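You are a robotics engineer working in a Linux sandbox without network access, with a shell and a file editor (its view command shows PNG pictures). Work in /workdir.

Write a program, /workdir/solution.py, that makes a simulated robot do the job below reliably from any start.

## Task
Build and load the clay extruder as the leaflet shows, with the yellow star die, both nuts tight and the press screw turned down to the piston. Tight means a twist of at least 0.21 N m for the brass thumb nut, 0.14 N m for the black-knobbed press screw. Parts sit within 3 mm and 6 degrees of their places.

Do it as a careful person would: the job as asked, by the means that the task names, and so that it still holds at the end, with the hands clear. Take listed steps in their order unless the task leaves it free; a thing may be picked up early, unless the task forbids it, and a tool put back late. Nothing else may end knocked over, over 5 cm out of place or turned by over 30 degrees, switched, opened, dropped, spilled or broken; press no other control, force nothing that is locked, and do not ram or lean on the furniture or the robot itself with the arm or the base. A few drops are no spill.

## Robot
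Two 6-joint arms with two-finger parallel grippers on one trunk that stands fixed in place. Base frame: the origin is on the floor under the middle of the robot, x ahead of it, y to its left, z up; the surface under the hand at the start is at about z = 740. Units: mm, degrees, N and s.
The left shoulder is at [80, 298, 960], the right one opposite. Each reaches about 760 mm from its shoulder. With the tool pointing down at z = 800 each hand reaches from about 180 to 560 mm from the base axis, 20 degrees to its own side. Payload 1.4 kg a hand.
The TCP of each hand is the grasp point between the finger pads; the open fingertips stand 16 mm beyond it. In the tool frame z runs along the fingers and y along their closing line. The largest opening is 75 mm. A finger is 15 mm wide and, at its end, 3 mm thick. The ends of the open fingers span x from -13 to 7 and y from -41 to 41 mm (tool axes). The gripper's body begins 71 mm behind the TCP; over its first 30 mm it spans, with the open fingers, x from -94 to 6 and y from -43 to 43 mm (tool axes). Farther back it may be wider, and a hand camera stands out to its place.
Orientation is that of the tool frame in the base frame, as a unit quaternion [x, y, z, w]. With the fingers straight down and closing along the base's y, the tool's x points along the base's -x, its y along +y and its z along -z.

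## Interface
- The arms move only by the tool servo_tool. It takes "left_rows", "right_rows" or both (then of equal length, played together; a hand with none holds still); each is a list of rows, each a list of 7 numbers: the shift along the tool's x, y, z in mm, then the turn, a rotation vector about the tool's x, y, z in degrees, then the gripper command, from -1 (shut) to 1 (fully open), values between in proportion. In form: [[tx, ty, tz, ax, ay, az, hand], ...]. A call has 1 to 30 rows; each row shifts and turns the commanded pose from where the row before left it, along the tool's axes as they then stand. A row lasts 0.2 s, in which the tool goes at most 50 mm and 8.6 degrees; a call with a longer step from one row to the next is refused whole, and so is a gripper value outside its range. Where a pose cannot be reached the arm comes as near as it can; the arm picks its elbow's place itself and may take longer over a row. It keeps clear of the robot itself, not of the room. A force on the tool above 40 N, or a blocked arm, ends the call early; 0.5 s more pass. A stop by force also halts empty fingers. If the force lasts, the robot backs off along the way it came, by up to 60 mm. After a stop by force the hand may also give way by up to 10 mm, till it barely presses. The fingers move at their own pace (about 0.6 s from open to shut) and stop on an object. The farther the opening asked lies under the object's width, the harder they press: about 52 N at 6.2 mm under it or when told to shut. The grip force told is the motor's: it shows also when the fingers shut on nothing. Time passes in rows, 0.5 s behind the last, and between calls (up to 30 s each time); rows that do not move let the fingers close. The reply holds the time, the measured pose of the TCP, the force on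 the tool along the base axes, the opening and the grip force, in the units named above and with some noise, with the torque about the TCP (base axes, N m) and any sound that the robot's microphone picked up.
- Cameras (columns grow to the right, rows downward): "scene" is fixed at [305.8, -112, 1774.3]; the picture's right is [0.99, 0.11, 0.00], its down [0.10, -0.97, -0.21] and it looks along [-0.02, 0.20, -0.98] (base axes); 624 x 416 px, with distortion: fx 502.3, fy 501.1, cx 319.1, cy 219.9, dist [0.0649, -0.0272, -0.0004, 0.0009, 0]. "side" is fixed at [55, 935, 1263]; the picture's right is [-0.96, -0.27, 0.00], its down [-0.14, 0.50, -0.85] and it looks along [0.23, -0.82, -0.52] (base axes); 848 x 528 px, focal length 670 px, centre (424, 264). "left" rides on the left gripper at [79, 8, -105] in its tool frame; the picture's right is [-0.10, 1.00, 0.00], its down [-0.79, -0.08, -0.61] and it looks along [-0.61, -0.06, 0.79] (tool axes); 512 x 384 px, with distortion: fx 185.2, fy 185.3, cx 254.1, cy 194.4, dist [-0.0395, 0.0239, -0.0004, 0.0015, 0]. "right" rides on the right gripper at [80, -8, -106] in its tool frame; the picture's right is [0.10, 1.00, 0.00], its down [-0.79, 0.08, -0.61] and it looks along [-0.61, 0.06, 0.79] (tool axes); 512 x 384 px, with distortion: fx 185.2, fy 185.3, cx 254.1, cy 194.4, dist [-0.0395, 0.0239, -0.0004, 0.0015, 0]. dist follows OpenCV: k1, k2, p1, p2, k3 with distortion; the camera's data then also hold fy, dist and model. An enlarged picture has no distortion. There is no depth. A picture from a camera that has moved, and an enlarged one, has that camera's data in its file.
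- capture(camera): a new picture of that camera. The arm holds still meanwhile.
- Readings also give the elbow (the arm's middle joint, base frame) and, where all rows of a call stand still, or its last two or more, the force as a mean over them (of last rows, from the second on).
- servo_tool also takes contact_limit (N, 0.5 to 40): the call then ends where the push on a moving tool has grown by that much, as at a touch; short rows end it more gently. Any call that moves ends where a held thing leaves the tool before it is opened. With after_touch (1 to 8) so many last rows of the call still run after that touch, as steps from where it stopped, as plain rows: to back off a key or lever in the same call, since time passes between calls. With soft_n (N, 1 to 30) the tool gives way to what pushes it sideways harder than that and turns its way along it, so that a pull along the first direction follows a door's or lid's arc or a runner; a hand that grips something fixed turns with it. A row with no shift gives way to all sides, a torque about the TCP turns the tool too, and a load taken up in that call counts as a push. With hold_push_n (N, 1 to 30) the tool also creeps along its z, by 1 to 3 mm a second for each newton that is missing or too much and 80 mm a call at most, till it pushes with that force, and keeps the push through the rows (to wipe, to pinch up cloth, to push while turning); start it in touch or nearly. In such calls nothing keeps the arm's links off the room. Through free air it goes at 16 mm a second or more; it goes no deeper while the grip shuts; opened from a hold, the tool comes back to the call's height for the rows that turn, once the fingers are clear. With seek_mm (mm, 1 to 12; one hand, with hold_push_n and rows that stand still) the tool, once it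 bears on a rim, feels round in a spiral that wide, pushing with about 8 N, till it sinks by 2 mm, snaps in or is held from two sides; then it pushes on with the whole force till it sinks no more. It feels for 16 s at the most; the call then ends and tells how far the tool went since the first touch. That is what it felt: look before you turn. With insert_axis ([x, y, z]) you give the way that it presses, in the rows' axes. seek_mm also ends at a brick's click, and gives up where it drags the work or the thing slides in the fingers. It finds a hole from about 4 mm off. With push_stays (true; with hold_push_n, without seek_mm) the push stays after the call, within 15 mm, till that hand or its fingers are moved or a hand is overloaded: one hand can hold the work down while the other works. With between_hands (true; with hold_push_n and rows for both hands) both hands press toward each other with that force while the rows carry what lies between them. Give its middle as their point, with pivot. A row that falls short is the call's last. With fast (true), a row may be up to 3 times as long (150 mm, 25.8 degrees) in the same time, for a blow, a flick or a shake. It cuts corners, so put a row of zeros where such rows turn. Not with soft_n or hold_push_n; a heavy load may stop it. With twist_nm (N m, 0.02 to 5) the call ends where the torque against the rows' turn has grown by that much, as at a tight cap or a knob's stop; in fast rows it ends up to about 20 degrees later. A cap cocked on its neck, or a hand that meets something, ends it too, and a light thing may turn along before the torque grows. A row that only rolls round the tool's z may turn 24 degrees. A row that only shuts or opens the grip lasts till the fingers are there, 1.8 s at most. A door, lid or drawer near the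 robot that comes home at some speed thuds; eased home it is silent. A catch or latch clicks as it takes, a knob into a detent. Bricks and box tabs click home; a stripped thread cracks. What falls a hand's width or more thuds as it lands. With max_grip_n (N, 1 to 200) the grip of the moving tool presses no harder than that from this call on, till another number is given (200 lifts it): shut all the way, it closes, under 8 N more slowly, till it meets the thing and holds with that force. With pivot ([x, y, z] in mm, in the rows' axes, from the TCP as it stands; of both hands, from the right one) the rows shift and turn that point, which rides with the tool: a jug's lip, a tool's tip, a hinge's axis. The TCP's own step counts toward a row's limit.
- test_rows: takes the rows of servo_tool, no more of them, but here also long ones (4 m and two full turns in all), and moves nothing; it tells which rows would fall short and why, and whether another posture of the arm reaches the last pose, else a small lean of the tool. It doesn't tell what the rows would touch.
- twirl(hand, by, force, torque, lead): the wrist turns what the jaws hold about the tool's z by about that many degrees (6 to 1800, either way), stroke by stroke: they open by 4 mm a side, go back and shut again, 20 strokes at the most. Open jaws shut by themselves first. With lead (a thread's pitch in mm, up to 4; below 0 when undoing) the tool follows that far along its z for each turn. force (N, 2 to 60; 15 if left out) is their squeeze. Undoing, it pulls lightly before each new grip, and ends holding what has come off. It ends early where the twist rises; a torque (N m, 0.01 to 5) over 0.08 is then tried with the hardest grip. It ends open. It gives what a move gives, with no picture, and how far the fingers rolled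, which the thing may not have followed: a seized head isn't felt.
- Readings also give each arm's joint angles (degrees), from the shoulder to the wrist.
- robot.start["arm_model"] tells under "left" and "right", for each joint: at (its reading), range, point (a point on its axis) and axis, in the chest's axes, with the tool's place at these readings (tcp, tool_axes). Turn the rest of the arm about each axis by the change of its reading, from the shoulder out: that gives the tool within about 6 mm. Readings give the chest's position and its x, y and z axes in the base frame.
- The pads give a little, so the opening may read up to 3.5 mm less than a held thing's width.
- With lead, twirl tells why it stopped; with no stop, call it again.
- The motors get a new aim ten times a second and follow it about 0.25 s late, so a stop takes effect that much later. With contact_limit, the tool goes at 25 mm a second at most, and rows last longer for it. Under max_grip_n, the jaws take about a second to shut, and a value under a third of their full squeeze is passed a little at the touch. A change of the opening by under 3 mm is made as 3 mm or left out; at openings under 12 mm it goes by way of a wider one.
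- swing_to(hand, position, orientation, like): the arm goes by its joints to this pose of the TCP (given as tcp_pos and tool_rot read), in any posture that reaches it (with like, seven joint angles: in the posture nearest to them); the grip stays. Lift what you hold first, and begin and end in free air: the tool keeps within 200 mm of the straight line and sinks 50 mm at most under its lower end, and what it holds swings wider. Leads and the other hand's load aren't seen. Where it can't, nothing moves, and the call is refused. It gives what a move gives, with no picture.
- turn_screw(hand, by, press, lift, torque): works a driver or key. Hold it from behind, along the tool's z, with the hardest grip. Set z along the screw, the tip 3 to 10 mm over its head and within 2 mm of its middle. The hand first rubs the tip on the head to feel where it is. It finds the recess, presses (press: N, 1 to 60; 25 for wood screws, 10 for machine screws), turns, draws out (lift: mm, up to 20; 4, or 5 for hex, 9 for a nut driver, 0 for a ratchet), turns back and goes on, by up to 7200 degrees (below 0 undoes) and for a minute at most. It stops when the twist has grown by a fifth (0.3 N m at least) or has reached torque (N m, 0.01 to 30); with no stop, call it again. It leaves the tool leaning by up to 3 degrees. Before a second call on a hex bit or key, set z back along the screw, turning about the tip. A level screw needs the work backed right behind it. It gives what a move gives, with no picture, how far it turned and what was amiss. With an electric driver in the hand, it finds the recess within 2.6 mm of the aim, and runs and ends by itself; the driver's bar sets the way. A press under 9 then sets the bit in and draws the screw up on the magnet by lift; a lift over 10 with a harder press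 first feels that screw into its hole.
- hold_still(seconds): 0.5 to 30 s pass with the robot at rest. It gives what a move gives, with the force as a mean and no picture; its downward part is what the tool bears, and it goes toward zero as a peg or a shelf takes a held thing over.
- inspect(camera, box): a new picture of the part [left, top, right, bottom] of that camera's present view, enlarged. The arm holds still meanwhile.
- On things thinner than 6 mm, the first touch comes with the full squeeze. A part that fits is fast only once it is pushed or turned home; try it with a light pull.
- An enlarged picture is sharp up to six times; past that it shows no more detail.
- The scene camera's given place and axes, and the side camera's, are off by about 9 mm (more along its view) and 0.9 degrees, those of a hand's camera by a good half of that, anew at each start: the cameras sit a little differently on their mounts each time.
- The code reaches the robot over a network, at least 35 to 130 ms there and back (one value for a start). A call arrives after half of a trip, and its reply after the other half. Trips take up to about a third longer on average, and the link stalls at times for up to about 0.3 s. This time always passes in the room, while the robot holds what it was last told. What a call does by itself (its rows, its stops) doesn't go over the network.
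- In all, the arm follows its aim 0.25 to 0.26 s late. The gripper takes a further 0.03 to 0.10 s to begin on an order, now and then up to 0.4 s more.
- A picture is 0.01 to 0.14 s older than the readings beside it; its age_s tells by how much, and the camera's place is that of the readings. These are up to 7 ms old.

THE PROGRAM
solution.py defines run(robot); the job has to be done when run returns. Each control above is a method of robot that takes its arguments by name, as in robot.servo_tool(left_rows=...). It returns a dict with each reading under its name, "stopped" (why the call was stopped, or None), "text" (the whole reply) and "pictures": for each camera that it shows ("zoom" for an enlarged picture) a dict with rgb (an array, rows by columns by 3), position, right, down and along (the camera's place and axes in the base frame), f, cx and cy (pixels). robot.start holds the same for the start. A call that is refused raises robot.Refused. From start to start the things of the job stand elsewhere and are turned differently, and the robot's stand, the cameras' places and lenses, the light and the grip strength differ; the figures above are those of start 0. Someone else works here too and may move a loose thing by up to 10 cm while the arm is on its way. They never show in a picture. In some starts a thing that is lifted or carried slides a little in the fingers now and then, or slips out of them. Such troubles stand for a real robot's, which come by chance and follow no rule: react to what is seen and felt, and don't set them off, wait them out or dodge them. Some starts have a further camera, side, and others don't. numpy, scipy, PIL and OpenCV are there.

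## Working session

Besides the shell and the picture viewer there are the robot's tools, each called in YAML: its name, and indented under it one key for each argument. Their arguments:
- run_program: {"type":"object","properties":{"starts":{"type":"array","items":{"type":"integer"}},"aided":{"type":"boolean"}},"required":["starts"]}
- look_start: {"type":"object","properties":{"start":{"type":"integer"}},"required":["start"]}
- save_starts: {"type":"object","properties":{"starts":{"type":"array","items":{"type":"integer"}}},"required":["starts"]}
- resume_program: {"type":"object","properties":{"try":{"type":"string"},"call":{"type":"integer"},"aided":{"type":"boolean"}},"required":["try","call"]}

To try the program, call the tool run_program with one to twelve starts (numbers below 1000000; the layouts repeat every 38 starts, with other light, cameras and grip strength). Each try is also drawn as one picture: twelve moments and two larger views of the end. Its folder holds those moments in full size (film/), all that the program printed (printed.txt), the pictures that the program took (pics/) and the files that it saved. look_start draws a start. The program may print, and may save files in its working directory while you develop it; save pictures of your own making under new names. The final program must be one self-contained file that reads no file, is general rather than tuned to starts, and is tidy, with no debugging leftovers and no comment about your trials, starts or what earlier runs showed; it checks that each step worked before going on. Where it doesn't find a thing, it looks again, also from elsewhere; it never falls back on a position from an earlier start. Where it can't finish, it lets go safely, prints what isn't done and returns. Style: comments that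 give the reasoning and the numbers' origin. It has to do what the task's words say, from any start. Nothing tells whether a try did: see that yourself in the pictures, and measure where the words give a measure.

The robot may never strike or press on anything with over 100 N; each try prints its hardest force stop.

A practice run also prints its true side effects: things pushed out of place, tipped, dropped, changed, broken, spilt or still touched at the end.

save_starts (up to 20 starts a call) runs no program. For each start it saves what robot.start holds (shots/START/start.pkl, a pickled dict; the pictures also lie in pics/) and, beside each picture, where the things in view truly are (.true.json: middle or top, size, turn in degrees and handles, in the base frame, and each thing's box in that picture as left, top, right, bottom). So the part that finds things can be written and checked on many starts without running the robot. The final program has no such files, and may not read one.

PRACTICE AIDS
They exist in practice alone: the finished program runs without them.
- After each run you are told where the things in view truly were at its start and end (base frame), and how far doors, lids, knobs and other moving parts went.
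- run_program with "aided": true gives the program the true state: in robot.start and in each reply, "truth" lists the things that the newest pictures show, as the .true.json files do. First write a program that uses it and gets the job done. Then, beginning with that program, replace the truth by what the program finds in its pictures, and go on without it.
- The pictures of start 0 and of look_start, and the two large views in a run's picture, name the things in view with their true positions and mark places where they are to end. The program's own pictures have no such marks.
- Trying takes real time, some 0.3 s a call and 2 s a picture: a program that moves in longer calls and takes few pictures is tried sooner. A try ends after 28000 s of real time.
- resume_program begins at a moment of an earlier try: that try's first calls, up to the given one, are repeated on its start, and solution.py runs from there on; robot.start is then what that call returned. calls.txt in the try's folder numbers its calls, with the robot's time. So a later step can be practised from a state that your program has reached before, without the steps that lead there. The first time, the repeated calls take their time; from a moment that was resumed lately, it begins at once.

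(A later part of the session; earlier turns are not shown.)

```bash
cd /workdir && cat src/00_head.py src/10_poses.py src/20_shapes.py src/30_vision.py
```

```text
"""Builds and loads the clay extruder in the leaflet's order.

The scene camera finds the parts roughly. Each hand camera is calibrated on the
stand and its board, and then measures each part before it is gripped, in the
fingers and at its seat, by fitting the part's edges to enlarged pictures.

Lengths are in mm, angles in degrees. Poses are 4 x 4 matrices in the stand's
frame unless said otherwise: its origin lies on the board under the middle of
the stand, z points up and y along the line of the two rods.
"""
from collections import namedtuple
from functools import cached_property, lru_cache

import cv2
import numpy as np
from scipy.spatial.transform import Rotation


# ---------------------------------------------------------------------- poses

def pose(axes=np.eye(3), at=(0, 0, 0)):
    T = np.eye(4)
    T[:3, :3], T[:3, 3] = axes, at
    return T


def shift(x=0, y=0, z=0):
    return pose(at=(x, y, z))


def turn(i, j, degrees):
    """The turn that takes axis i toward axis j."""
    T = np.eye(4)
    T[i, i] = T[j, j] = np.cos(np.radians(degrees))
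    T[j, i] = np.sin(np.radians(degrees))
    T[i, j] = -T[j, i]
    return T


def Rx(degrees):
    return turn(1, 2, degrees)


def Ry(degrees):
    return turn(2, 0, degrees)


def Rz(degrees):
    return turn(0, 1, degrees)


def inv(T):
    return pose(T[:3, :3].T, -T[:3, :3].T @ T[:3, 3])


def apply(T, points):
    return np.asarray(points, float) @ T[:3, :3].T + T[:3, 3]


def twist(x):
    """The pose, or stack of poses, for a shift and a rotation vector."""
    x = np.asarray(x, float)
    T = np.zeros(x.shape[:-1] + (4, 4))
    T[..., :3, :3] = Rotation.from_rotvec(x[..., 3:], degrees=True).as_matrix()
    T[..., :3, 3], T[..., 3, 3] = x[..., :3], 1
    return T


def untwist(T):
    return np.r_[T[:3, 3], Rotation.from_matrix(T[:3, :3]).as_rotvec(degrees=True)]


def adjoint(T):
    """Carries a small twist from T's own frame into its parent's frame."""
    A = np.zeros((6, 6))
    A[:3, :3] = A[3:, 3:] = T[:3, :3]
    A[:3, 3:] = np.radians(np.cross(np.eye(3), T[:3, 3])) @ T[:3, :3]
    return A


def carried(cov, T):
    return adjoint(T) @ cov @ adjoint(T).T


def spread(*sigmas):
    """The covariance of a twist: six sigmas, or one each for shift and turn."""
    return np.diag(np.square(np.repeat(sigmas, 6 // len(sigmas)), dtype=float))


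def norm(v):
    return np.linalg.norm(v, axis=-1)


def lean(T):
    """How far T's z axis is from pointing straight up."""
    return np.degrees(np.arccos(np.clip(T[2, 2], -1, 1)))


def heading(T):
    return np.degrees(np.arctan2(T[1, 0] - T[0, 1], T[0, 0] + T[1, 1]))


# --------------------------------------------------------------------- shapes

class Box:
    def __init__(self, half_x, half_y, bottom, top, x=0, y=0):
        self.low = np.array([x - half_x, y - half_y, bottom], float)
        self.high = np.array([x + half_x, y + half_y, top], float)

    def span(self, start, way):
        """How far along each ray the solid begins and ends."""
        a, b = (self.low - start) / way, (self.high - start) / way
        return np.minimum(a, b).max(1), np.maximum(a, b).min(1)

    def distance(self, points):
        d = np.maximum(self.low - points, points - self.high)
        return norm(np.maximum(d, 0)) + np.minimum(d.max(1), 0)


class Cylinder(Box):
    def __init__(self, radius, bottom, top, x=0, y=0):
        super().__init__(radius, radius, bottom, top, x, y)
        self.radius, self.axis = radius, np.array([x, y], float)

    def span(self, start, way):
        off, flat = start[:, :2] - self.axis, way[:, :2]
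        a, b = (flat ** 2).sum(1), (off * flat).sum(1)
        root = np.sqrt(np.maximum(b * b - a * ((off ** 2).sum(1) - self.radius ** 2), 0))
        low, high = ((z[2] - start[:, 2]) / way[:, 2] for z in (self.low, self.high))
        return (np.maximum((-b - root) / a, np.minimum(low, high)),
                np.minimum((-b + root) / a, np.maximum(low, high)))

    def distance(self, points):
        out = np.hypot(*(points[:, :2] - self.axis).T) - self.radius
        up = np.maximum(self.low[2] - points[:, 2], points[:, 2] - self.high[2])
        return np.hypot(np.maximum(out, 0), np.maximum(up, 0)) + np.minimum(np.maximum(out, up), 0)


class Shape:
    """Solids, which block the view and the hand, and the edges that a picture shows.

    An edge point is a row of place, direction and weight; the weight is lower
    for edges that shadows and reflections often spoil.
    """

    def __init__(self, *solids, holes=()):
        self.solids, self.holes = solids, holes
        self.fixed, self.walls = np.zeros((0, 7)), []
        self.low = np.min([s.low for s in solids], 0)
        self.high = np.max([s.high for s in solids], 0)
        self.corners = np.array(np.meshgrid(*zip(self.low, self.high))).reshape(3, 8).T
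        self.middle, self.reach = (self.low + self.high) / 2, norm(self.high - self.low) / 2

    def curve(self, points, ways, weight=1):
        rows = np.c_[points, ways / norm(ways)[:, None], np.full(len(points), weight)]
        self.fixed = np.vstack([self.fixed, rows])
        return self

    def line(self, a, b, weight=1):
        way = np.subtract(b, a)
        n = int(np.clip(norm(way) / 4, 3, 30))
        return self.curve(a + np.outer((np.arange(n) + .5) / n, way), np.tile(way, (n, 1)), weight)

    def rectangle(self, half_x, half_y, z, x=0, y=0, weight=1):
        ends = [(x + half_x * i, y + half_y * j, z) for i, j in ((1, 1), (-1, 1), (-1, -1), (1, -1))]
        for k in range(4):
            self.line(ends[k], ends[k - 1], weight)
        return self

    def circle(self, radius, z, x=0, y=0, weight=1):
        a = np.linspace(0, 2 * np.pi, 48 if radius > 12 else 24, endpoint=False)
        points = np.c_[x + radius * np.cos(a), y + radius * np.sin(a), z + 0 * a]
        return self.curve(points, np.c_[-np.sin(a), np.cos(a), 0 * a], weight)

    def wall(self, radius, bottom, top, x=0, y=0, weight=1):
        """A round wall, whose two outlines depend on where it is seen from."""
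        n = int(np.clip((top - bottom) / 3, 3, 20))
        self.walls.append((x, y, radius, bottom + (top - bottom) * (np.arange(n) + .5) / n, weight))
        return self

    def edges(self, eye):
        rows = [self.fixed]
        for x, y, radius, heights, weight in self.walls:
            toward = np.arctan2(eye[1] - y, eye[0] - x)
            aside = np.arccos(min(radius / (np.hypot(eye[0] - x, eye[1] - y) + 1e-9), 1))
            for a in (toward + aside, toward - aside) if aside > .5 else ():
                row = [x + radius * np.cos(a), y + radius * np.sin(a), 0, 0, 0, 1, weight]
                rows.append(row + np.outer(heights, np.eye(7)[2]))
        return np.vstack(rows)

    def hides(self, points, eye):
        """Which points lie behind more than a graze of the solids."""
        length = norm(eye - points)
        way = (eye - points) / length[:, None] + 1e-9
        inside = np.zeros(len(points))
        for solid in self.solids:
            a, b = solid.span(points, way)
            a, b = np.maximum(a, 0), np.minimum(b, length)
            inside += np.maximum(b - a, 0)
            for hole in self.holes:
                c, d = hole.span(points, way)
                inside -= np.maximum(np.minimum(d, b) - np.maximum(c, a), 0)
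        return inside > 1.5

    def distance(self, points):
        return np.min([solid.distance(points) for solid in self.solids], 0)

    @cached_property
    def skin(self):
        """Points all over the outside, to test it against other things."""
        points = [self.fixed[:, :3]]
        for x, y, radius, heights, _ in self.walls:
            a, z = (g.ravel() for g in np.meshgrid(np.arange(12) * np.pi / 6, heights[::2]))
            points.append(np.c_[x + radius * np.cos(a), y + radius * np.sin(a), z])
        return np.vstack(points)


class Thing:
    """A shape at a place."""

    def __init__(self, shape, place=np.eye(4)):
        self.shape, self.place = shape, place

    @property
    def middle(self):
        return apply(self.place, self.shape.middle)

    def surround(self, margin):
        corners = self.shape.corners
        return apply(self.place, corners + margin * np.sign(corners - self.shape.middle))

    def distance(self, points):
        return self.shape.distance(apply(inv(self.place), points))


# All sizes below were measured by fitting these models to enlarged pictures.
TABLE = -12                     # the board is 12 thick
BOARD = Box(150, 380, TABLE, 0, x=-45)
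BLOCK = Box(30, 30, 0, 30, x=45, y=-200)
RODS, ROD_TOP, ROD_NECK = (57, -57), 151.1, 134.3     # a rod is thinner above its neck


def stand_shape():
    posts = [Cylinder(r, z0, z1, y=y) for y in RODS for r, z0, z1 in ((8.9, 12, 42), (3.8, 42, 151))]
    s = Shape(Box(48, 85, 0, 12), *posts)
    s.rectangle(48, 85, 12).rectangle(48, 85, 0, weight=.3).rectangle(26, 26, 12, weight=.5)
    for y in RODS:
        s.circle(9, 42, y=y).wall(9, 17, 42, y=y, weight=.3)
        s.wall(3.9, 42, 137, y=y).wall(3.9, 137, 149, y=y).circle(3.05, ROD_TOP, y=y, weight=.5)
    return s


def bench_shape():
    """The board with its wooden block, and the stand where it is at the start."""
    stand = stand_shape()
    s = Shape(BLOCK, *stand.solids)
    s.fixed, s.walls = stand.fixed, stand.walls
    s.rectangle(150, 380, 0, x=-45, weight=.7)
    return s.rectangle(30, 30, 30, 45, -200, weight=.5).circle(6.45, 30, 45, -200)


def tile_shape():
    s = Shape(Box(24.9, 24.9, .9, 11.1), Box(24.1, 24.1, 0, 12))      # its edges are rounded
    for half, z in ((24.1, 0), (24.9, .9), (24.9, 11.1), (24.1, 12)):
        s.rectangle(half, half, z, weight=.7)
    return s


def holder_shape():
    s = Shape(Box(72, 29, 0, 12), holes=(Cylinder(23.7, 8, 12), Cylinder(15, 0, 8)))
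    s.rectangle(72, 29, 12).rectangle(72, 29, 0, weight=.4)
    s.circle(23.7, 12).circle(23.7, 8, weight=.4).circle(15, 8).circle(15, 0, weight=.4)
    for x in RODS:
        s.circle(4.7, 12, x).circle(4.7, 0, x)
    return s


def puck_shape(radius, height, inset, rise):
    """A cylinder whose rims are chamfered by inset and rise."""
    s = Shape(Cylinder(radius, rise, height - rise), Cylinder(radius - inset, 0, rise),
              Cylinder(radius - inset, height - rise, height))
    for face, rim in ((0, rise), (height, height - rise)):
        s.circle(radius - inset, face, weight=.7).circle(radius, rim, weight=.7)
    return s.wall(radius, rise, height - rise)


def barrel_shape():
    s = Shape(Cylinder(27.5, 0, 60), holes=(Cylinder(20, 9, 60), Cylinder(23.7, 0, 9)))
    s.circle(27.5, 60).circle(20, 60).wall(27.5, 9, 60).circle(27.8, 8.1).circle(27.8, 2.1)
    return s.circle(27.5, 0, weight=.4).circle(23.7, 0)


def spacer_shape():
    s = Shape(Cylinder(7.8, 0, 74)).wall(7.8, 0, 74)
    return s.circle(7.8, 74).circle(4.3, 74).circle(7.8, 0).circle(4.3, 0)


def yoke_shape():
    s = Shape(Box(72, 18, 0, 10), Cylinder(12.7, 10, 15))
    s.rectangle(72, 18, 10).rectangle(72, 18, 0, weight=.4)
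    s.circle(12.7, 15).circle(12.7, 10, weight=.5).circle(6.3, 15).circle(6.3, 0)
    for x in RODS:
        s.circle(4.55, 10, x).circle(4.55, 0, x)
    return s


def nut_shape():
    s = Shape(Cylinder(14.5, 5, 15), Cylinder(8, 0, 5)).wall(14.5, 5, 15)
    s.circle(14.5, 15).circle(14.5, 5, weight=.6).circle(4.25, 15)
    return s.circle(8, 0, weight=.5).circle(4.25, 0)


def screw_shape():
    s = Shape(Cylinder(19, 59, 72), Cylinder(5.5, 0, 59)).wall(6, 3, 59).circle(4.5, 0)
    a = np.linspace(0, 2 * np.pi, 72, endpoint=False)
    for z, inset in ((72, 1), (59, 0)):
        r = 22 - inset - 1.45 * (1 - np.cos(6 * a))
        rim = np.c_[r * np.cos(a), r * np.sin(a), z + 0 * a]
        s.curve(rim, np.roll(rim, -1, 0) - np.roll(rim, 1, 0))
    return s


STAND, BENCH = stand_shape(), bench_shape()
GROUND = Thing(Shape(BOARD, Box(900, 900, TABLE - 50, TABLE)))
# The leaflet is an A3 card that leans back by 30 degrees; its origin is the middle of its foot.
LEAFLET = Shape(Box(152, 210, -6, 0, x=152)).rectangle(152, 210, 0, x=152)
LEAFLET_LEAN = Ry(-60.3)
# The slab that the arms stand on, in the robot's base frame.
PLATFORM = Shape(Box(121, 435, 790, 862, x=40))


# --------------------------------------------------------------- edge fitting

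Fit = namedtuple("Fit", "pose cov score count")


class View:
    """One picture and its lens."""

    def __init__(self, picture):
        self.rgb = np.ascontiguousarray(np.asarray(picture["rgb"])[..., :3])
        self.size = np.array(self.rgb.shape[1::-1])
        self.f = float(picture["f"])
        self.centre = np.array([picture["cx"], picture["cy"]]) - .5   # pixel middles are whole here
        # The root evens out the contrast between dark and bright regions.
        self.tone = np.sqrt(cv2.GaussianBlur(self.rgb.astype(np.float32), (0, 0), .8) + 10)
        self.maps = {}

    def project(self, points):
        return points[..., :2] / np.maximum(points[..., 2:], 1) * self.f + self.centre

    def shows(self, pixels):
        return ((pixels > 2) & (pixels < self.size - 3)).all(-1)

    def sample(self, image, pixels):
        flat = pixels.reshape(len(pixels), -1, 2).astype(np.float32)
        values = cv2.remap(image, flat, None, cv2.INTER_LINEAR, borderMode=cv2.BORDER_REPLICATE)
        return values.reshape(*pixels.shape[:-1], -1)

    def edge_maps(self, blur):
        """For eight directions, how clear an edge runs near each pixel (0 to 1)."""
        if blur not in self.maps:
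            image = cv2.GaussianBlur(self.tone, (0, 0), blur / 2)
            gx, gy = (cv2.Sobel(image, cv2.CV_32F, *d) / 4 for d in ((1, 0), (0, 1)))
            xx, xy, yy = (cv2.transform(g, np.ones((1, 3))) for g in (gx * gx, gx * gy, gy * gy))
            maps = []
            for a in np.arange(8) * np.pi / 4:
                excess = (xx - yy) * float(np.cos(a)) + xy * float(2 * np.sin(a))
                clear = np.maximum(excess, 0)
                clear /= clear + (xx + yy - excess) / 2 + 1 / blur
                maps.append(cv2.GaussianBlur(clear, (0, 0), blur * .7))
            self.maps[blur] = np.array(maps)
        return self.maps[blur]

    def rate(self, poses, edges, blur):
        """How well the edges meet those of the picture, for each of many poses."""
        axes = poses[:, :3, :3].transpose(0, 2, 1)
        points = edges[:, :3] @ axes + poses[:, None, :3, 3]
        pixels = self.project(points)
        ways = self.project(points + .1 * edges[:, 3:6] @ axes) - pixels
        across = np.round(np.arctan2(ways[..., 0], -ways[..., 1]) * 8 / np.pi).astype(int) % 8
        at = np.clip(np.round(pixels).astype(int), 0, self.size - 1)
        values = np.where(self.shows(pixels), self.edge_maps(blur)[across, at[..., 1], at[..., 0]], .1)
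        return values @ edges[:, 6] / edges[:, 6].sum()

    def steps(self, T, edges, reach):
        """The steps of colour across each edge point: their offsets (px), how clear
        they are, and how the point's own offset changes with a twist of T."""
        points, ways = apply(T, edges[:, :3]), edges[:, 3:6] @ T[:3, :3].T
        pixels = self.project(points)
        along = self.project(points + .1 * ways) - pixels
        along /= norm(along)[:, None] + 1e-12
        across = np.c_[-along[:, 1], along[:, 0]]
        offsets = np.arange(-reach - 1., reach + 2)
        grid = (pixels[:, None, None] + offsets[:, None, None] * across[:, None, None]
                + np.array([-1.5, 0, 1.5])[:, None] * along[:, None, None])
        colours = self.sample(self.tone, grid).mean(2)
        slope = norm(colours[:, 2:] - colours[:, :-2])
        before, here, after = slope[:, :-2], slope[:, 1:-1], slope[:, 2:]
        peak = (here >= before) & (here > after)
        between = peak * (before - after) / np.minimum(2 * (before - 2 * here + after), -1e-6)
        depth = points[:, 2:]
        pull = self.f / depth * np.c_[across, -(across * points[:, :2] / depth).sum(1)] @ T[:3, :3]
        jacobian = np.c_[pull, np.radians(np.cross(edges[:, :3], pull))]
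        return offsets[2:-2] + between, peak * here ** 2 / (here ** 2 + 1), jacobian


class Sight:
    """Pictures from one place of a camera, and the things that may stand in the way.

    Poses of shapes are in the camera's frame in visible, search and fit.
    """

    def __init__(self, views, camera, doubt, hiders):
        self.views, self.camera, self.doubt, self.hiders = views, camera, doubt, hiders

    def visible(self, shape, T, but=None):
        edges = shape.edges(inv(T)[:3, 3])
        points = apply(T, edges[:, :3])
        keep = (points[:, 2] > 20) & np.any([v.shows(v.project(points)) for v in self.views], 0)
        world = inv(self.camera)
        others = [(h.shape, world @ h.place) for h in self.hiders if h is not but]
        for other, at in [(shape, T)] + others:
            rays = points[keep] / norm(points[keep])[:, None]
            if (norm(np.cross(rays, apply(at, other.middle))) < other.reach).any():
                local = inv(at)
                keep[keep] = ~other.hides(apply(local, points[keep]), local[:3, 3])
        return edges[keep]

    def search(self, shape, guess, cov, but=None, tries=1500):
        """The merit and pose of the best of many random poses about the guess, narrowed down in rounds."""
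        view, random = self.views[0], np.random.default_rng(0)
        edges = self.visible(shape, guess, but)
        edges = random.permutation(edges[view.shows(view.project(apply(guess, edges[:, :3])))])[:140]
        if len(edges) < 8:
            return 0, guess
        root = np.linalg.cholesky(cov)
        draws = np.vstack([np.zeros(6), random.normal(size=(tries, 6))])
        for blur, scatter in ((5, .3), (3, .15), (2, .07), (2, 0)):
            merit = view.rate(guess @ twist(draws @ root.T), edges, blur) - .002 * norm(draws) ** 2
            best = draws[np.argsort(-merit)[:tries // 50]]
            draws = np.repeat(best, 25, 0)
            draws = np.vstack([best, draws + scatter * random.normal(size=draws.shape)])
        return merit.max(), guess @ twist(root @ best[0])

    def fit(self, shape, guess, cov, start=None, but=None, widths=(4, 2.5, 1.5, 1, 1)):
        """Draws the shape's edges onto the nearest steps of colour, ever more choosily.

        The score is the share of the edge points that end on a clear step.
        """
        T, prior = guess if start is None else start, np.linalg.inv(cov)
        for width in widths:
            edges = self.visible(shape, T, but)
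            shown = [edges[v.shows(v.project(apply(T, edges[:, :3])))] for v in self.views]
            weight = np.vstack(shown)[:, 6]
            if len(weight) < 8:
                return Fit(guess, cov, 0, 0)
            found = [v.steps(T, e, int(3 * width + 2)) for v, e in zip(self.views, shown) if len(e)]
            offsets, clear, jacobian = (np.vstack(part) for part in zip(*found))
            gone, step = untwist(inv(guess) @ T), np.zeros(6)
            for _ in range(4):
                miss = offsets - (jacobian @ step)[:, None]
                share = clear * np.exp(-.5 * (miss / width) ** 2)
                total = share.sum(1)
                trust = weight * total / (total + .25) / (2 * width) ** 2
                information = jacobian.T @ (jacobian * trust[:, None]) + prior
                pull = jacobian.T @ (trust * (share * miss).sum(1) / (total + 1e-9))
                step += np.linalg.solve(information, pull - prior @ (gone + step))
            T = T @ twist(step)
        return Fit(T, np.linalg.inv(information), weight @ share.max(1) / weight.sum(), len(weight))

    def find(self, shape, guess, cov, but=None, wide=False):
        """Fits a shape in the stand's frame; cov is the doubt about the guess in its own axes.

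        Blur makes a thing look some tenths of a mm too large or small, so that part
        of its seeming distance is taken for an illusion and removed again.
        """
        guess = inv(self.camera) @ guess
        cov = cov + carried(self.doubt, inv(guess))
        ray = np.r_[shape.middle - inv(guess)[:3, 3], 0, 0, 0] * .35 / shape.reach
        loose = cov + np.outer(ray, ray)
        starts = [guess, self.search(shape, guess, loose, but)[1]] if wide else [guess]
        best = max((self.fit(shape, guess, loose, s, but) for s in starts), key=lambda f: f.score)
        moved = cov @ np.linalg.solve(loose, untwist(inv(guess) @ best.pose))
        return best._replace(pose=self.camera @ guess @ twist(moved))

    def find_camera(self, wide=False):
        """Fits the bench, before anything is touched, and so tells where the camera truly is."""
        found = self.find(BENCH, np.eye(4), spread(.01, .001), wide=wide)
        camera = inv(found.pose) @ self.camera
        return found._replace(pose=camera, cov=carried(found.cov, inv(camera)))


def camera_place(picture):
    """Where the robot believes the camera to be, in its base frame."""
    axes = np.array([picture["right"], picture["down"], picture["along"]], float).T
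    return pose(Rotation.from_matrix(axes).as_matrix(), picture["position"])


def zoom(robot, name, points=None, margin=1.15):
    """A picture without distortion of these points (camera's frame), or of the whole view."""
    lens = robot.start["pictures"][name]
    size = np.array(np.shape(lens["rgb"])[1::-1])
    low, high = np.zeros(2), size
    if points is not None:
        pixels = points[:, :2] / np.maximum(points[:, 2:], 20) * lens["f"] + [lens["cx"], lens["cy"]]
        low, high = np.clip(pixels.min(0), 0, size), np.clip(pixels.max(0), 0, size)
        half = size / 2 * np.clip(margin * ((high - low) / size).max(), 1 / 6, 1)
        middle = np.clip((low + high) / 2, half, size - half)
        low, high = middle - half, middle + half
    box = [int(round(v)) for v in (*low, *high)]
    return View(robot.inspect(camera=name, box=box)["pictures"]["zoom"])
```

```bash
cd /workdir && cat src/40_arm.py src/45_hand.py
```

```text
# ------------------------------------------------------------------- the arms

# The links' lengths and the joints' ranges are those of robot.start["arm_model"].
SHOULDERS = {"left": shift(60, 300, 960), "right": shift(60, -300, 960)}
UPPER, FORE, WRIST, HAND = 264, (245, 0, 60), 74, (-44, 0, -166.3)
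LOWEST = np.array([-140, -88, -66, -178, -88, -118.])   # the elbow is straight at -76
HIGHEST = np.array([140, 118, 85, -2, 88, 118.])
DOWN = Ry(180)
PADS = (0, 0, 10)       # the middle of the finger pads, in the tool's frame


def links(q):
    """The frames of the six joints and of the tool, from the shoulder's frame."""
    frames = [Rz(q[0])]
    for step in (shift(20) @ Ry(q[1]), shift(z=UPPER) @ Ry(q[2]), shift(*FORE) @ Ry(q[3]),
                 shift(z=-WRIST) @ Rx(q[4]), Rz(q[5]), shift(*HAND) @ DOWN):
        frames.append(frames[-1] @ step)
    return np.array(frames)


def joint_axes(frames):
    return frames[np.arange(6), :3, [2, 1, 1, 1, 0, 2]]


def jacobian_at(frames, T):
    """The twist of T, in its own axes, for a degree of each joint."""
    axes = joint_axes(frames)
    sweep = np.radians(np.cross(axes, T[:3, 3] - frames[:6, :3, 3]))
    return np.c_[sweep @ T[:3, :3], axes @ T[:3, :3]].T


def joints_for(T):
    """The joint angles for a tool pose or a stack of them; not a number beyond reach."""
    axes = T[..., :3, :3] @ DOWN[:3, :3]
    wrist = T[..., :3, 3] - axes @ HAND
    swing = np.arctan2(wrist[..., 1], wrist[..., 0])
    c, s = np.cos(swing)[..., None], np.sin(swing)[..., None]
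    out, side = c * axes[..., 0, :] + s * axes[..., 1, :], c * axes[..., 1, :] - s * axes[..., 0, :]
    pitch = np.arctan2(out[..., 2], axes[..., 2, 2])
    x = norm(wrist[..., :2]) - 20 + WRIST * np.sin(pitch)
    z = wrist[..., 2] + WRIST * np.cos(pitch)
    fore = norm(FORE)
    cosine = (x * x + z * z - UPPER ** 2 - fore ** 2) / (2 * UPPER * fore)
    bend = np.arccos(np.where(abs(cosine) < 1, cosine, np.nan))
    shoulder = np.arctan2(x, z) - np.arctan2(fore * np.sin(bend), UPPER + fore * cosine)
    elbow = bend - np.arctan2(FORE[0], FORE[2])
    return np.degrees(np.stack([swing, shoulder, elbow, pitch - shoulder - elbow,
                                -np.arcsin(np.clip(side[..., 2], -1, 1)),
                                np.arctan2(side[..., 0], side[..., 1])], -1))


def room(q):
    """How far the joints are from the nearest end of their ranges; negative beyond reach."""
    return np.nan_to_num(np.minimum(q - LOWEST, HIGHEST - q).min(-1), nan=-99)


def weight_torques(frames):
    """The torques (N m) of the links' weight, from rough masses (kg) of an arm of this size."""
    at, axes = frames[:, :3, 3], joint_axes(frames)
    masses = np.array([1.3, 1, .45, .4, .35, .6])
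    places = np.array([(at[1] + at[2]) / 2, (at[2] + at[3]) / 2, at[3], at[4],
                       *apply(frames[6], [(-44, 0, -130), (-35, 0, -75)])])
    borne = np.array([2, 3, 3, 4, 5, 6]) > np.arange(6)[:, None]
    moments = (borne * masses) @ places - (borne @ masses)[:, None] * at[:6]
    return (np.cross(moments, [0, 0, -9.81e-3]) * axes).sum(1)


class Calibration:
    """Where an arm truly is for given readings.

    Five groups of six numbers explain the difference to about 0.3 mm: the joints'
    zero errors, their sag per N m of weight, their flex per degree that they trail
    the command, and twists of the shoulder and of the camera on its mount.
    """
    USUAL = np.r_[np.zeros(6), 0, .04, 0, .3, .7, 0, .35, .06, .04, .06, .22, .15, np.zeros(12)]
    SIGMA = np.r_[np.full(6, 2.5), .01, .03, .03, .25, .4, .1, .12, .05, .05, .08, .1, .1,
                  15, 15, 15, 1.2, 1.2, 1.2, 6, 6, 8, .6, .6, .6]
    REST = spread(.35, .08)     # what the model leaves unexplained at the camera

    def __init__(self, shoulder, mount):
        self.given_shoulder, self.given_mount = shoulder, mount
        self.values, self.cov = self.USUAL.copy(), np.diag(self.SIGMA ** 2)
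        self.records = []
        self.update()

    def update(self):
        self.zero, self.sag, self.flex, at_shoulder, at_mount = self.values.reshape(5, 6)
        self.shoulder = self.given_shoulder @ twist(at_shoulder)
        self.mount = self.given_mount @ twist(at_mount)

    def error(self, q, trail):
        return self.zero + self.sag * weight_torques(links(q)) + self.flex * trail

    def frames(self, q, trail):
        return self.shoulder @ links(q + self.error(q, trail))

    def camera(self, q, trail):
        """The camera's pose, and its twist for a unit of each value."""
        frames = self.frames(q, trail)
        camera = frames[6] @ self.mount
        joints = jacobian_at(frames, camera)
        return camera, np.hstack([joints, joints * weight_torques(links(q)), joints * trail,
                                  adjoint(inv(camera) @ self.shoulder), np.eye(6)])

    def learn(self, q, trail, camera, information):
        """Adds a measured camera pose and solves again, distrusting those that disagree."""
        information = information @ np.linalg.inv(np.eye(6) + self.REST @ information)
        self.records.append((q, trail, camera, information))
        for attempt in range(3):
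            total = np.diag(self.SIGMA ** -2.)
            pull = total @ (self.USUAL - self.values)
            for q, trail, camera, information in self.records:
                model, slopes = self.camera(q, trail)
                miss = untwist(inv(model) @ camera)
                weight = 1 / (1 + (miss @ information @ miss) / 30) if attempt else 1
                total += weight * slopes.T @ information @ slopes
                pull += weight * slopes.T @ information @ miss
            self.cov = np.linalg.inv(total)
            self.values = self.values + self.cov @ pull
            self.update()


class Arm:
    """One arm, steered by its joint readings so that the true tool gets where it should."""

    # How far (degrees) friction leaves each joint behind its command, as measured in free air.
    FRICTION = np.array([.2, .65, .45, .5, .45, .45])
    STIFFNESS = np.array([80, 80, 80, 10, 10, 10])      # N m a radian, measured under a known weight

    def __init__(self, robot, name):
        self.robot, self.name = robot, name
        self.read(robot.start)
        self.command, self.opening, self.held = self.q.copy(), 75., None
        read_tool = SHOULDERS[name] @ links(self.q)[6]
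        mount = inv(read_tool) @ camera_place(robot.start["pictures"][name])
        self.model = Calibration(SHOULDERS[name], mount)
        self.lag = np.array([-self.FRICTION, self.FRICTION])    # after a move down, and up

    def read(self, reply):
        """Blends the joint and tool readings, which are rounded in different ways."""
        self.reply = {key[len(self.name) + 1:]: v for key, v in reply.items() if key.startswith(self.name)}
        j, side = self.reply["joint angles"], 1 if self.name == "left" else -1
        q = np.array([-side * j[0], j[1], j[3] - 90, j[4] - 90, side * (j[5] - 90), side * j[6]])
        frames = SHOULDERS[self.name] @ links(q)
        tool = pose(Rotation.from_quat(self.reply["tool_rot"]).as_matrix(), self.reply["tcp_pos"])
        noise = np.repeat([.1, .06], 3)
        slopes = jacobian_at(frames, frames[6]) / noise[:, None]
        miss = untwist(inv(frames[6]) @ tool) / noise
        self.q = q + np.linalg.solve(slopes.T @ slopes + np.eye(6) / .04 ** 2, slopes.T @ miss)

    @property
    def width(self):
        return self.reply["grip_width"]

    @property
    def trail(self):
        return self.q - self.command

    @property
    def tool(self):
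        return self.model.frames(self.q, self.trail)[6]

    def rough_joints(self, T):
        return joints_for(inv(self.model.shoulder) @ T) - self.model.zero

    def joints(self, T):
        """The readings at which the true tool is at T."""
        q = self.rough_joints(T)
        if room(q) < -3:
            raise Setback("a pose is out of reach")
        return q + self.model.zero - self.model.error(q, self.trail)

    def send(self, commands, **options):
        """Plays one row for each set of joint commands."""
        grip = float(np.clip(self.opening / 37.5 - 1, -1, 1))
        for first in range(0, len(commands), 30):
            batch = commands[first:first + 30]
            tools = [links(q)[6] for q in (self.command, *batch)]
            rows = [[*map(float, untwist(inv(a) @ b)), grip] for a, b in zip(tools, tools[1:])]
            reply = self.robot.servo_tool(**{self.name + "_rows": rows}, **options)
            self.read(reply)
            self.command = np.array(batch[-1])
            if reply["stopped"]:
                self.command = self.q.copy()
                raise Setback(f"the {self.name} arm was stopped: {reply['stopped']}")

    def bend(self, q, force, at):
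        """How far the command must lead for a force at a point given in the tool's frame."""
        frames = self.model.shoulder @ links(q)
        slopes = jacobian_at(frames, pose(at=apply(frames[6], at)))[:3]
        return np.degrees(np.degrees(slopes.T @ force) / 1000 / self.STIFFNESS)

    def lead(self, q, step):
        """The command that ends a step of the joints at q, against friction and the load.

        Every move comes with a tremor of some tenths of a degree. A joint that is to
        stay is commanded to the middle of its friction band, where that can't shift it.
        """
        share = np.clip(step / .3, -1, 1) * np.where(abs(step) > 1, 1, .85)
        command = q + self.lag.mean(0) + share * (self.lag[1] - self.lag[0]) / 2
        return command + self.bend(q, (0, 0, self.held.kind.weight), self.held.middle) if self.held else command

    def follow(self, waypoints, pace=35, push=0, **options):
        """Goes through the waypoints (readings) at a pace in mm a row, eased in and out."""
        steps = np.diff([self.q, *waypoints], axis=0)
        path = [self.command] + [self.lead(q, step) + self.bend(q, (0, 0, -push), PADS)
                                 for q, step in zip(waypoints, steps)]
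        fine = np.vstack([np.linspace(a, b, int(abs(b - a).max() / 2) + 1, endpoint=False)
                          for a, b in zip(path, path[1:])] + [path[-1]])
        tools = [links(q)[6] for q in fine]
        moves = np.array([untwist(inv(a) @ b) for a, b in zip(tools, tools[1:])])
        effort = np.maximum(norm(moves[:, :3]) / pace, norm(moves[:, 3:]) / np.clip(pace / 2, 3, 7))
        done = np.r_[0, np.cumsum(effort + 1e-9)]
        n = int(np.ceil(done[-1] + min(2, 2 * done[-1])))
        speed = np.minimum(np.minimum(np.arange(n), np.arange(n)[::-1]) + 1, 3)
        at = np.cumsum(speed) / speed.sum() * done[-1]
        self.send(np.transpose([np.interp(at, done, column) for column in fine.T]), **options)

    def go(self, goal, pace=35):
        """One move through free air, from which the joints' present friction is learnt."""
        step = goal - self.q
        self.follow([goal], pace)
        if norm((links(goal) - links(self.q))[6, :3, 3]) > 16:
            raise Setback(f"something is in the {self.name} hand's way")
        short = np.clip(goal - self.q, -1, 1)
        far = abs(step) > 1
        self.lag += short * np.where(far, np.where([step < 0, step > 0], .55, .15), .25)
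        band = np.clip((self.lag[1] - self.lag[0]) / 2, .4 * self.FRICTION, 2 * self.FRICTION)
        self.lag = np.clip(self.lag.mean(0), -2, 2) + [-band, band]

    def axes_at(self, T):
        """Level axes at T, with x along the arm's reach, in which direction it is least exact."""
        way = (T - self.model.shoulder)[:2, 3]
        return shift(*T[:3, 3]) @ Rz(np.degrees(np.arctan2(way[1], way[0])))

    def settle(self, T, within, point=np.eye(4), tries=6):
        """Corrects until the point (a pose in the tool's frame) is where T puts it: within
        so much along the reach, across it and in height, and turned by less than a degree."""
        scale = 1 / np.r_[within, 1.5, 1.5, 1]
        for attempt in range(tries + 1):
            here = self.axes_at(self.tool @ point)
            miss = untwist(inv(here) @ T @ inv(self.tool) @ here) * scale
            if norm(miss) < 1 or attempt == tries:
                break
            goal = self.joints(T)
            if norm(miss / scale) < 6:
                slopes = jacobian_at(self.model.frames(self.q, self.trail), here)
                goal = self.q + fewest_steps(slopes * scale[:, None], miss)
            self.go(goal, pace=12)
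        say('    settled', attempt, miss / scale)
        return norm(miss) < 1

    def bear(self, T, force, at, rows=3):
        """Moves in touch with something: to T, pushing with the force at a point of the tool's frame."""
        goal = self.joints(T)
        command = self.lead(goal, goal - self.q) + self.bend(goal, force, at)
        self.send(np.linspace(self.command, command, rows + 1)[1:])

    def twist_on(self, point, step):
        """The clockwise torque (N m) that the hand puts on an upright axis through the point.

        The joints are springs, so their lag tells it more finely than the force reading.
        """
        slopes = jacobian_at(self.model.frames(self.q, self.trail), pose(at=point))
        slopes[:3] = np.degrees(slopes[:3]) / 1000
        lag = np.radians(self.lead(self.q, step) - self.command)
        compliance = slopes.T / self.STIFFNESS[:, None] / np.radians(.3)
        prior = np.diag(np.array([3, 3, 3, .08, .08, 2]) ** -2.)
        return np.linalg.solve(compliance.T @ compliance + prior, compliance.T @ lag / np.radians(.3))

    def relax(self):
        """Takes away what push is left, so that the hand stays put when it lets go."""
        self.send(np.linspace(self.command, self.q + self.lag.mean(0), 3)[1:])

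    def grip(self, opening, **options):
        self.opening = opening
        self.send([self.command], **options)

    def look(self, hiders, *regions):
        """Pictures of the regions: each some points, or None for the whole view."""
        camera, slopes = self.model.camera(self.q, self.trail)
        doubt = 3 * (slopes @ self.model.cov @ slopes.T + self.model.REST)
        views = [zoom(self.robot, self.name, r if r is None else apply(inv(camera), r)) for r in regions]
        return Sight(views, camera, doubt, [*hiders, Thing(finger_shape(round(self.width)), self.tool)])


def fewest_steps(slopes, miss):
    """Joint steps that remove most of a miss. Each joint that moves stops a little
    off (the sigmas below, in degrees), so only those worth that risk take part."""
    risk = norm(slopes.T * np.array([.08, .2, .25, .2, .12, .15])[:, None]) ** 2
    best, least = np.zeros(6), np.inf
    for subset in range(1, 64):
        used = np.array([subset >> j & 1 for j in range(6)], bool)
        A = slopes[:, used]
        step = np.linalg.solve(A.T @ A + np.diag(risk[used]), A.T @ miss)
        cost = norm(miss - A @ step) ** 2 + risk[used] @ (1 + step ** 2)
        if cost < least and abs(step).min() > .06:
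            best, least = np.zeros(6), cost
            best[used] = step
    return best


class Setback(Exception):
    """A step did not go as planned; the job looks again and tries anew."""


# ------------------------------------------------------------ the hand's bulk

# A finger is a wedge, measured in pictures (tool axes): at each z, its back edge's x and its thickness.
FINGER_Z = (-67, -60, -52, -48, -38, -20, 1, 15.7)
FINGER_BACK = (-97, -97, -97, -80, -60, -40, -20, -6.5)
FINGER_THICK = (25, 25, 22, 21, 17.5, 11, 7, 3)
FINGER_FRONT = 6.3


@lru_cache
def finger_shape(width):
    """Both fingers as stacks of boxes, a little too large, for what they hide."""
    boxes = []
    for z0, z1 in ((-60, -40), (-40, -20), (-20, -2), (-2, 8), (8, 17.5)):
        back, thick = np.interp(z0, FINGER_Z, FINGER_BACK) - 1, np.interp(z0, FINGER_Z, FINGER_THICK) + 2
        front = FINGER_FRONT + 1.5
        boxes += [Box((front - back) / 2, thick / 2, z0, z1, (front + back) / 2, y * (width + thick - 2) / 2)
                  for y in (-1, 1)]
    return Shape(*boxes)


def ball_grid(xs, ys, zs, radius):
    points = np.array(np.meshgrid(xs, ys, zs)).reshape(3, -1).T
    return np.c_[points, np.full(len(points), radius)]


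@lru_cache
def hand_balls(width):
    """The hand as balls (x, y, z, radius) in the tool's frame; the fingers' are mere points."""
    balls = []
    for z in np.linspace(FINGER_Z[0], FINGER_Z[-1], 21):
        back, thick = np.interp(z, FINGER_Z, FINGER_BACK), np.interp(z, FINGER_Z, FINGER_THICK)
        xs = np.linspace(back, FINGER_FRONT, int((FINGER_FRONT - back) / 6) + 2)
        for side in (-1, 1):
            balls.append(ball_grid(xs, side * (width / 2 + thick), z, 0))
            balls.append(ball_grid(xs[[0, -1]], side * (width / 2 + thick * np.array([0, .33, .67])), z, 0))
            balls.append(ball_grid(xs[1:-1:2], side * width / 2, z, 0))
    balls += [ball_grid(np.linspace(-87, 1, 10), np.linspace(-35, 35, 8), (-68, -78), 8),   # body
              ball_grid(-44, 0, np.linspace(-95, -185, 7), 31),                             # motor
              ball_grid(-80, (-12, 12), (-90, -105), 14),                                   # its plug
              ball_grid(np.linspace(-10, 75, 10), (-4, 4), -121, 8),                        # stalk
              ball_grid(88, (-8, 8), -116, 28)]                                             # camera
    return np.vstack(balls)


def arm_balls(frames, width):
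    """The hand, the wrist's motors and the forearm as balls, for the arm's true frames."""
    hand = hand_balls(round(width))
    wrist = [apply(frames[4], (68, 0, 0)), *np.linspace(frames[2, :3, 3], frames[3, :3, 3], 5),
             frames[4, :3, 3]]
    return np.vstack([np.c_[apply(frames[6], hand[:, :3]), hand[:, 3]], np.c_[wrist, np.full(7, 45)]])


def clearance(balls, things, enough=30):
    """The least gap between the balls and the things, counted up to enough."""
    points, radii = balls[:, :3], balls[:, 3]
    least = enough
    for thing in things:
        corners = apply(thing.place, thing.shape.corners)
        outside = np.maximum(corners.min(0) - points, points - corners.max(0))
        near = np.maximum(np.maximum(outside[:, 0], outside[:, 1]), outside[:, 2]) - radii < least
        if near.any():
            least = min(least, (thing.distance(points[near]) - radii[near]).min())
    return least
```

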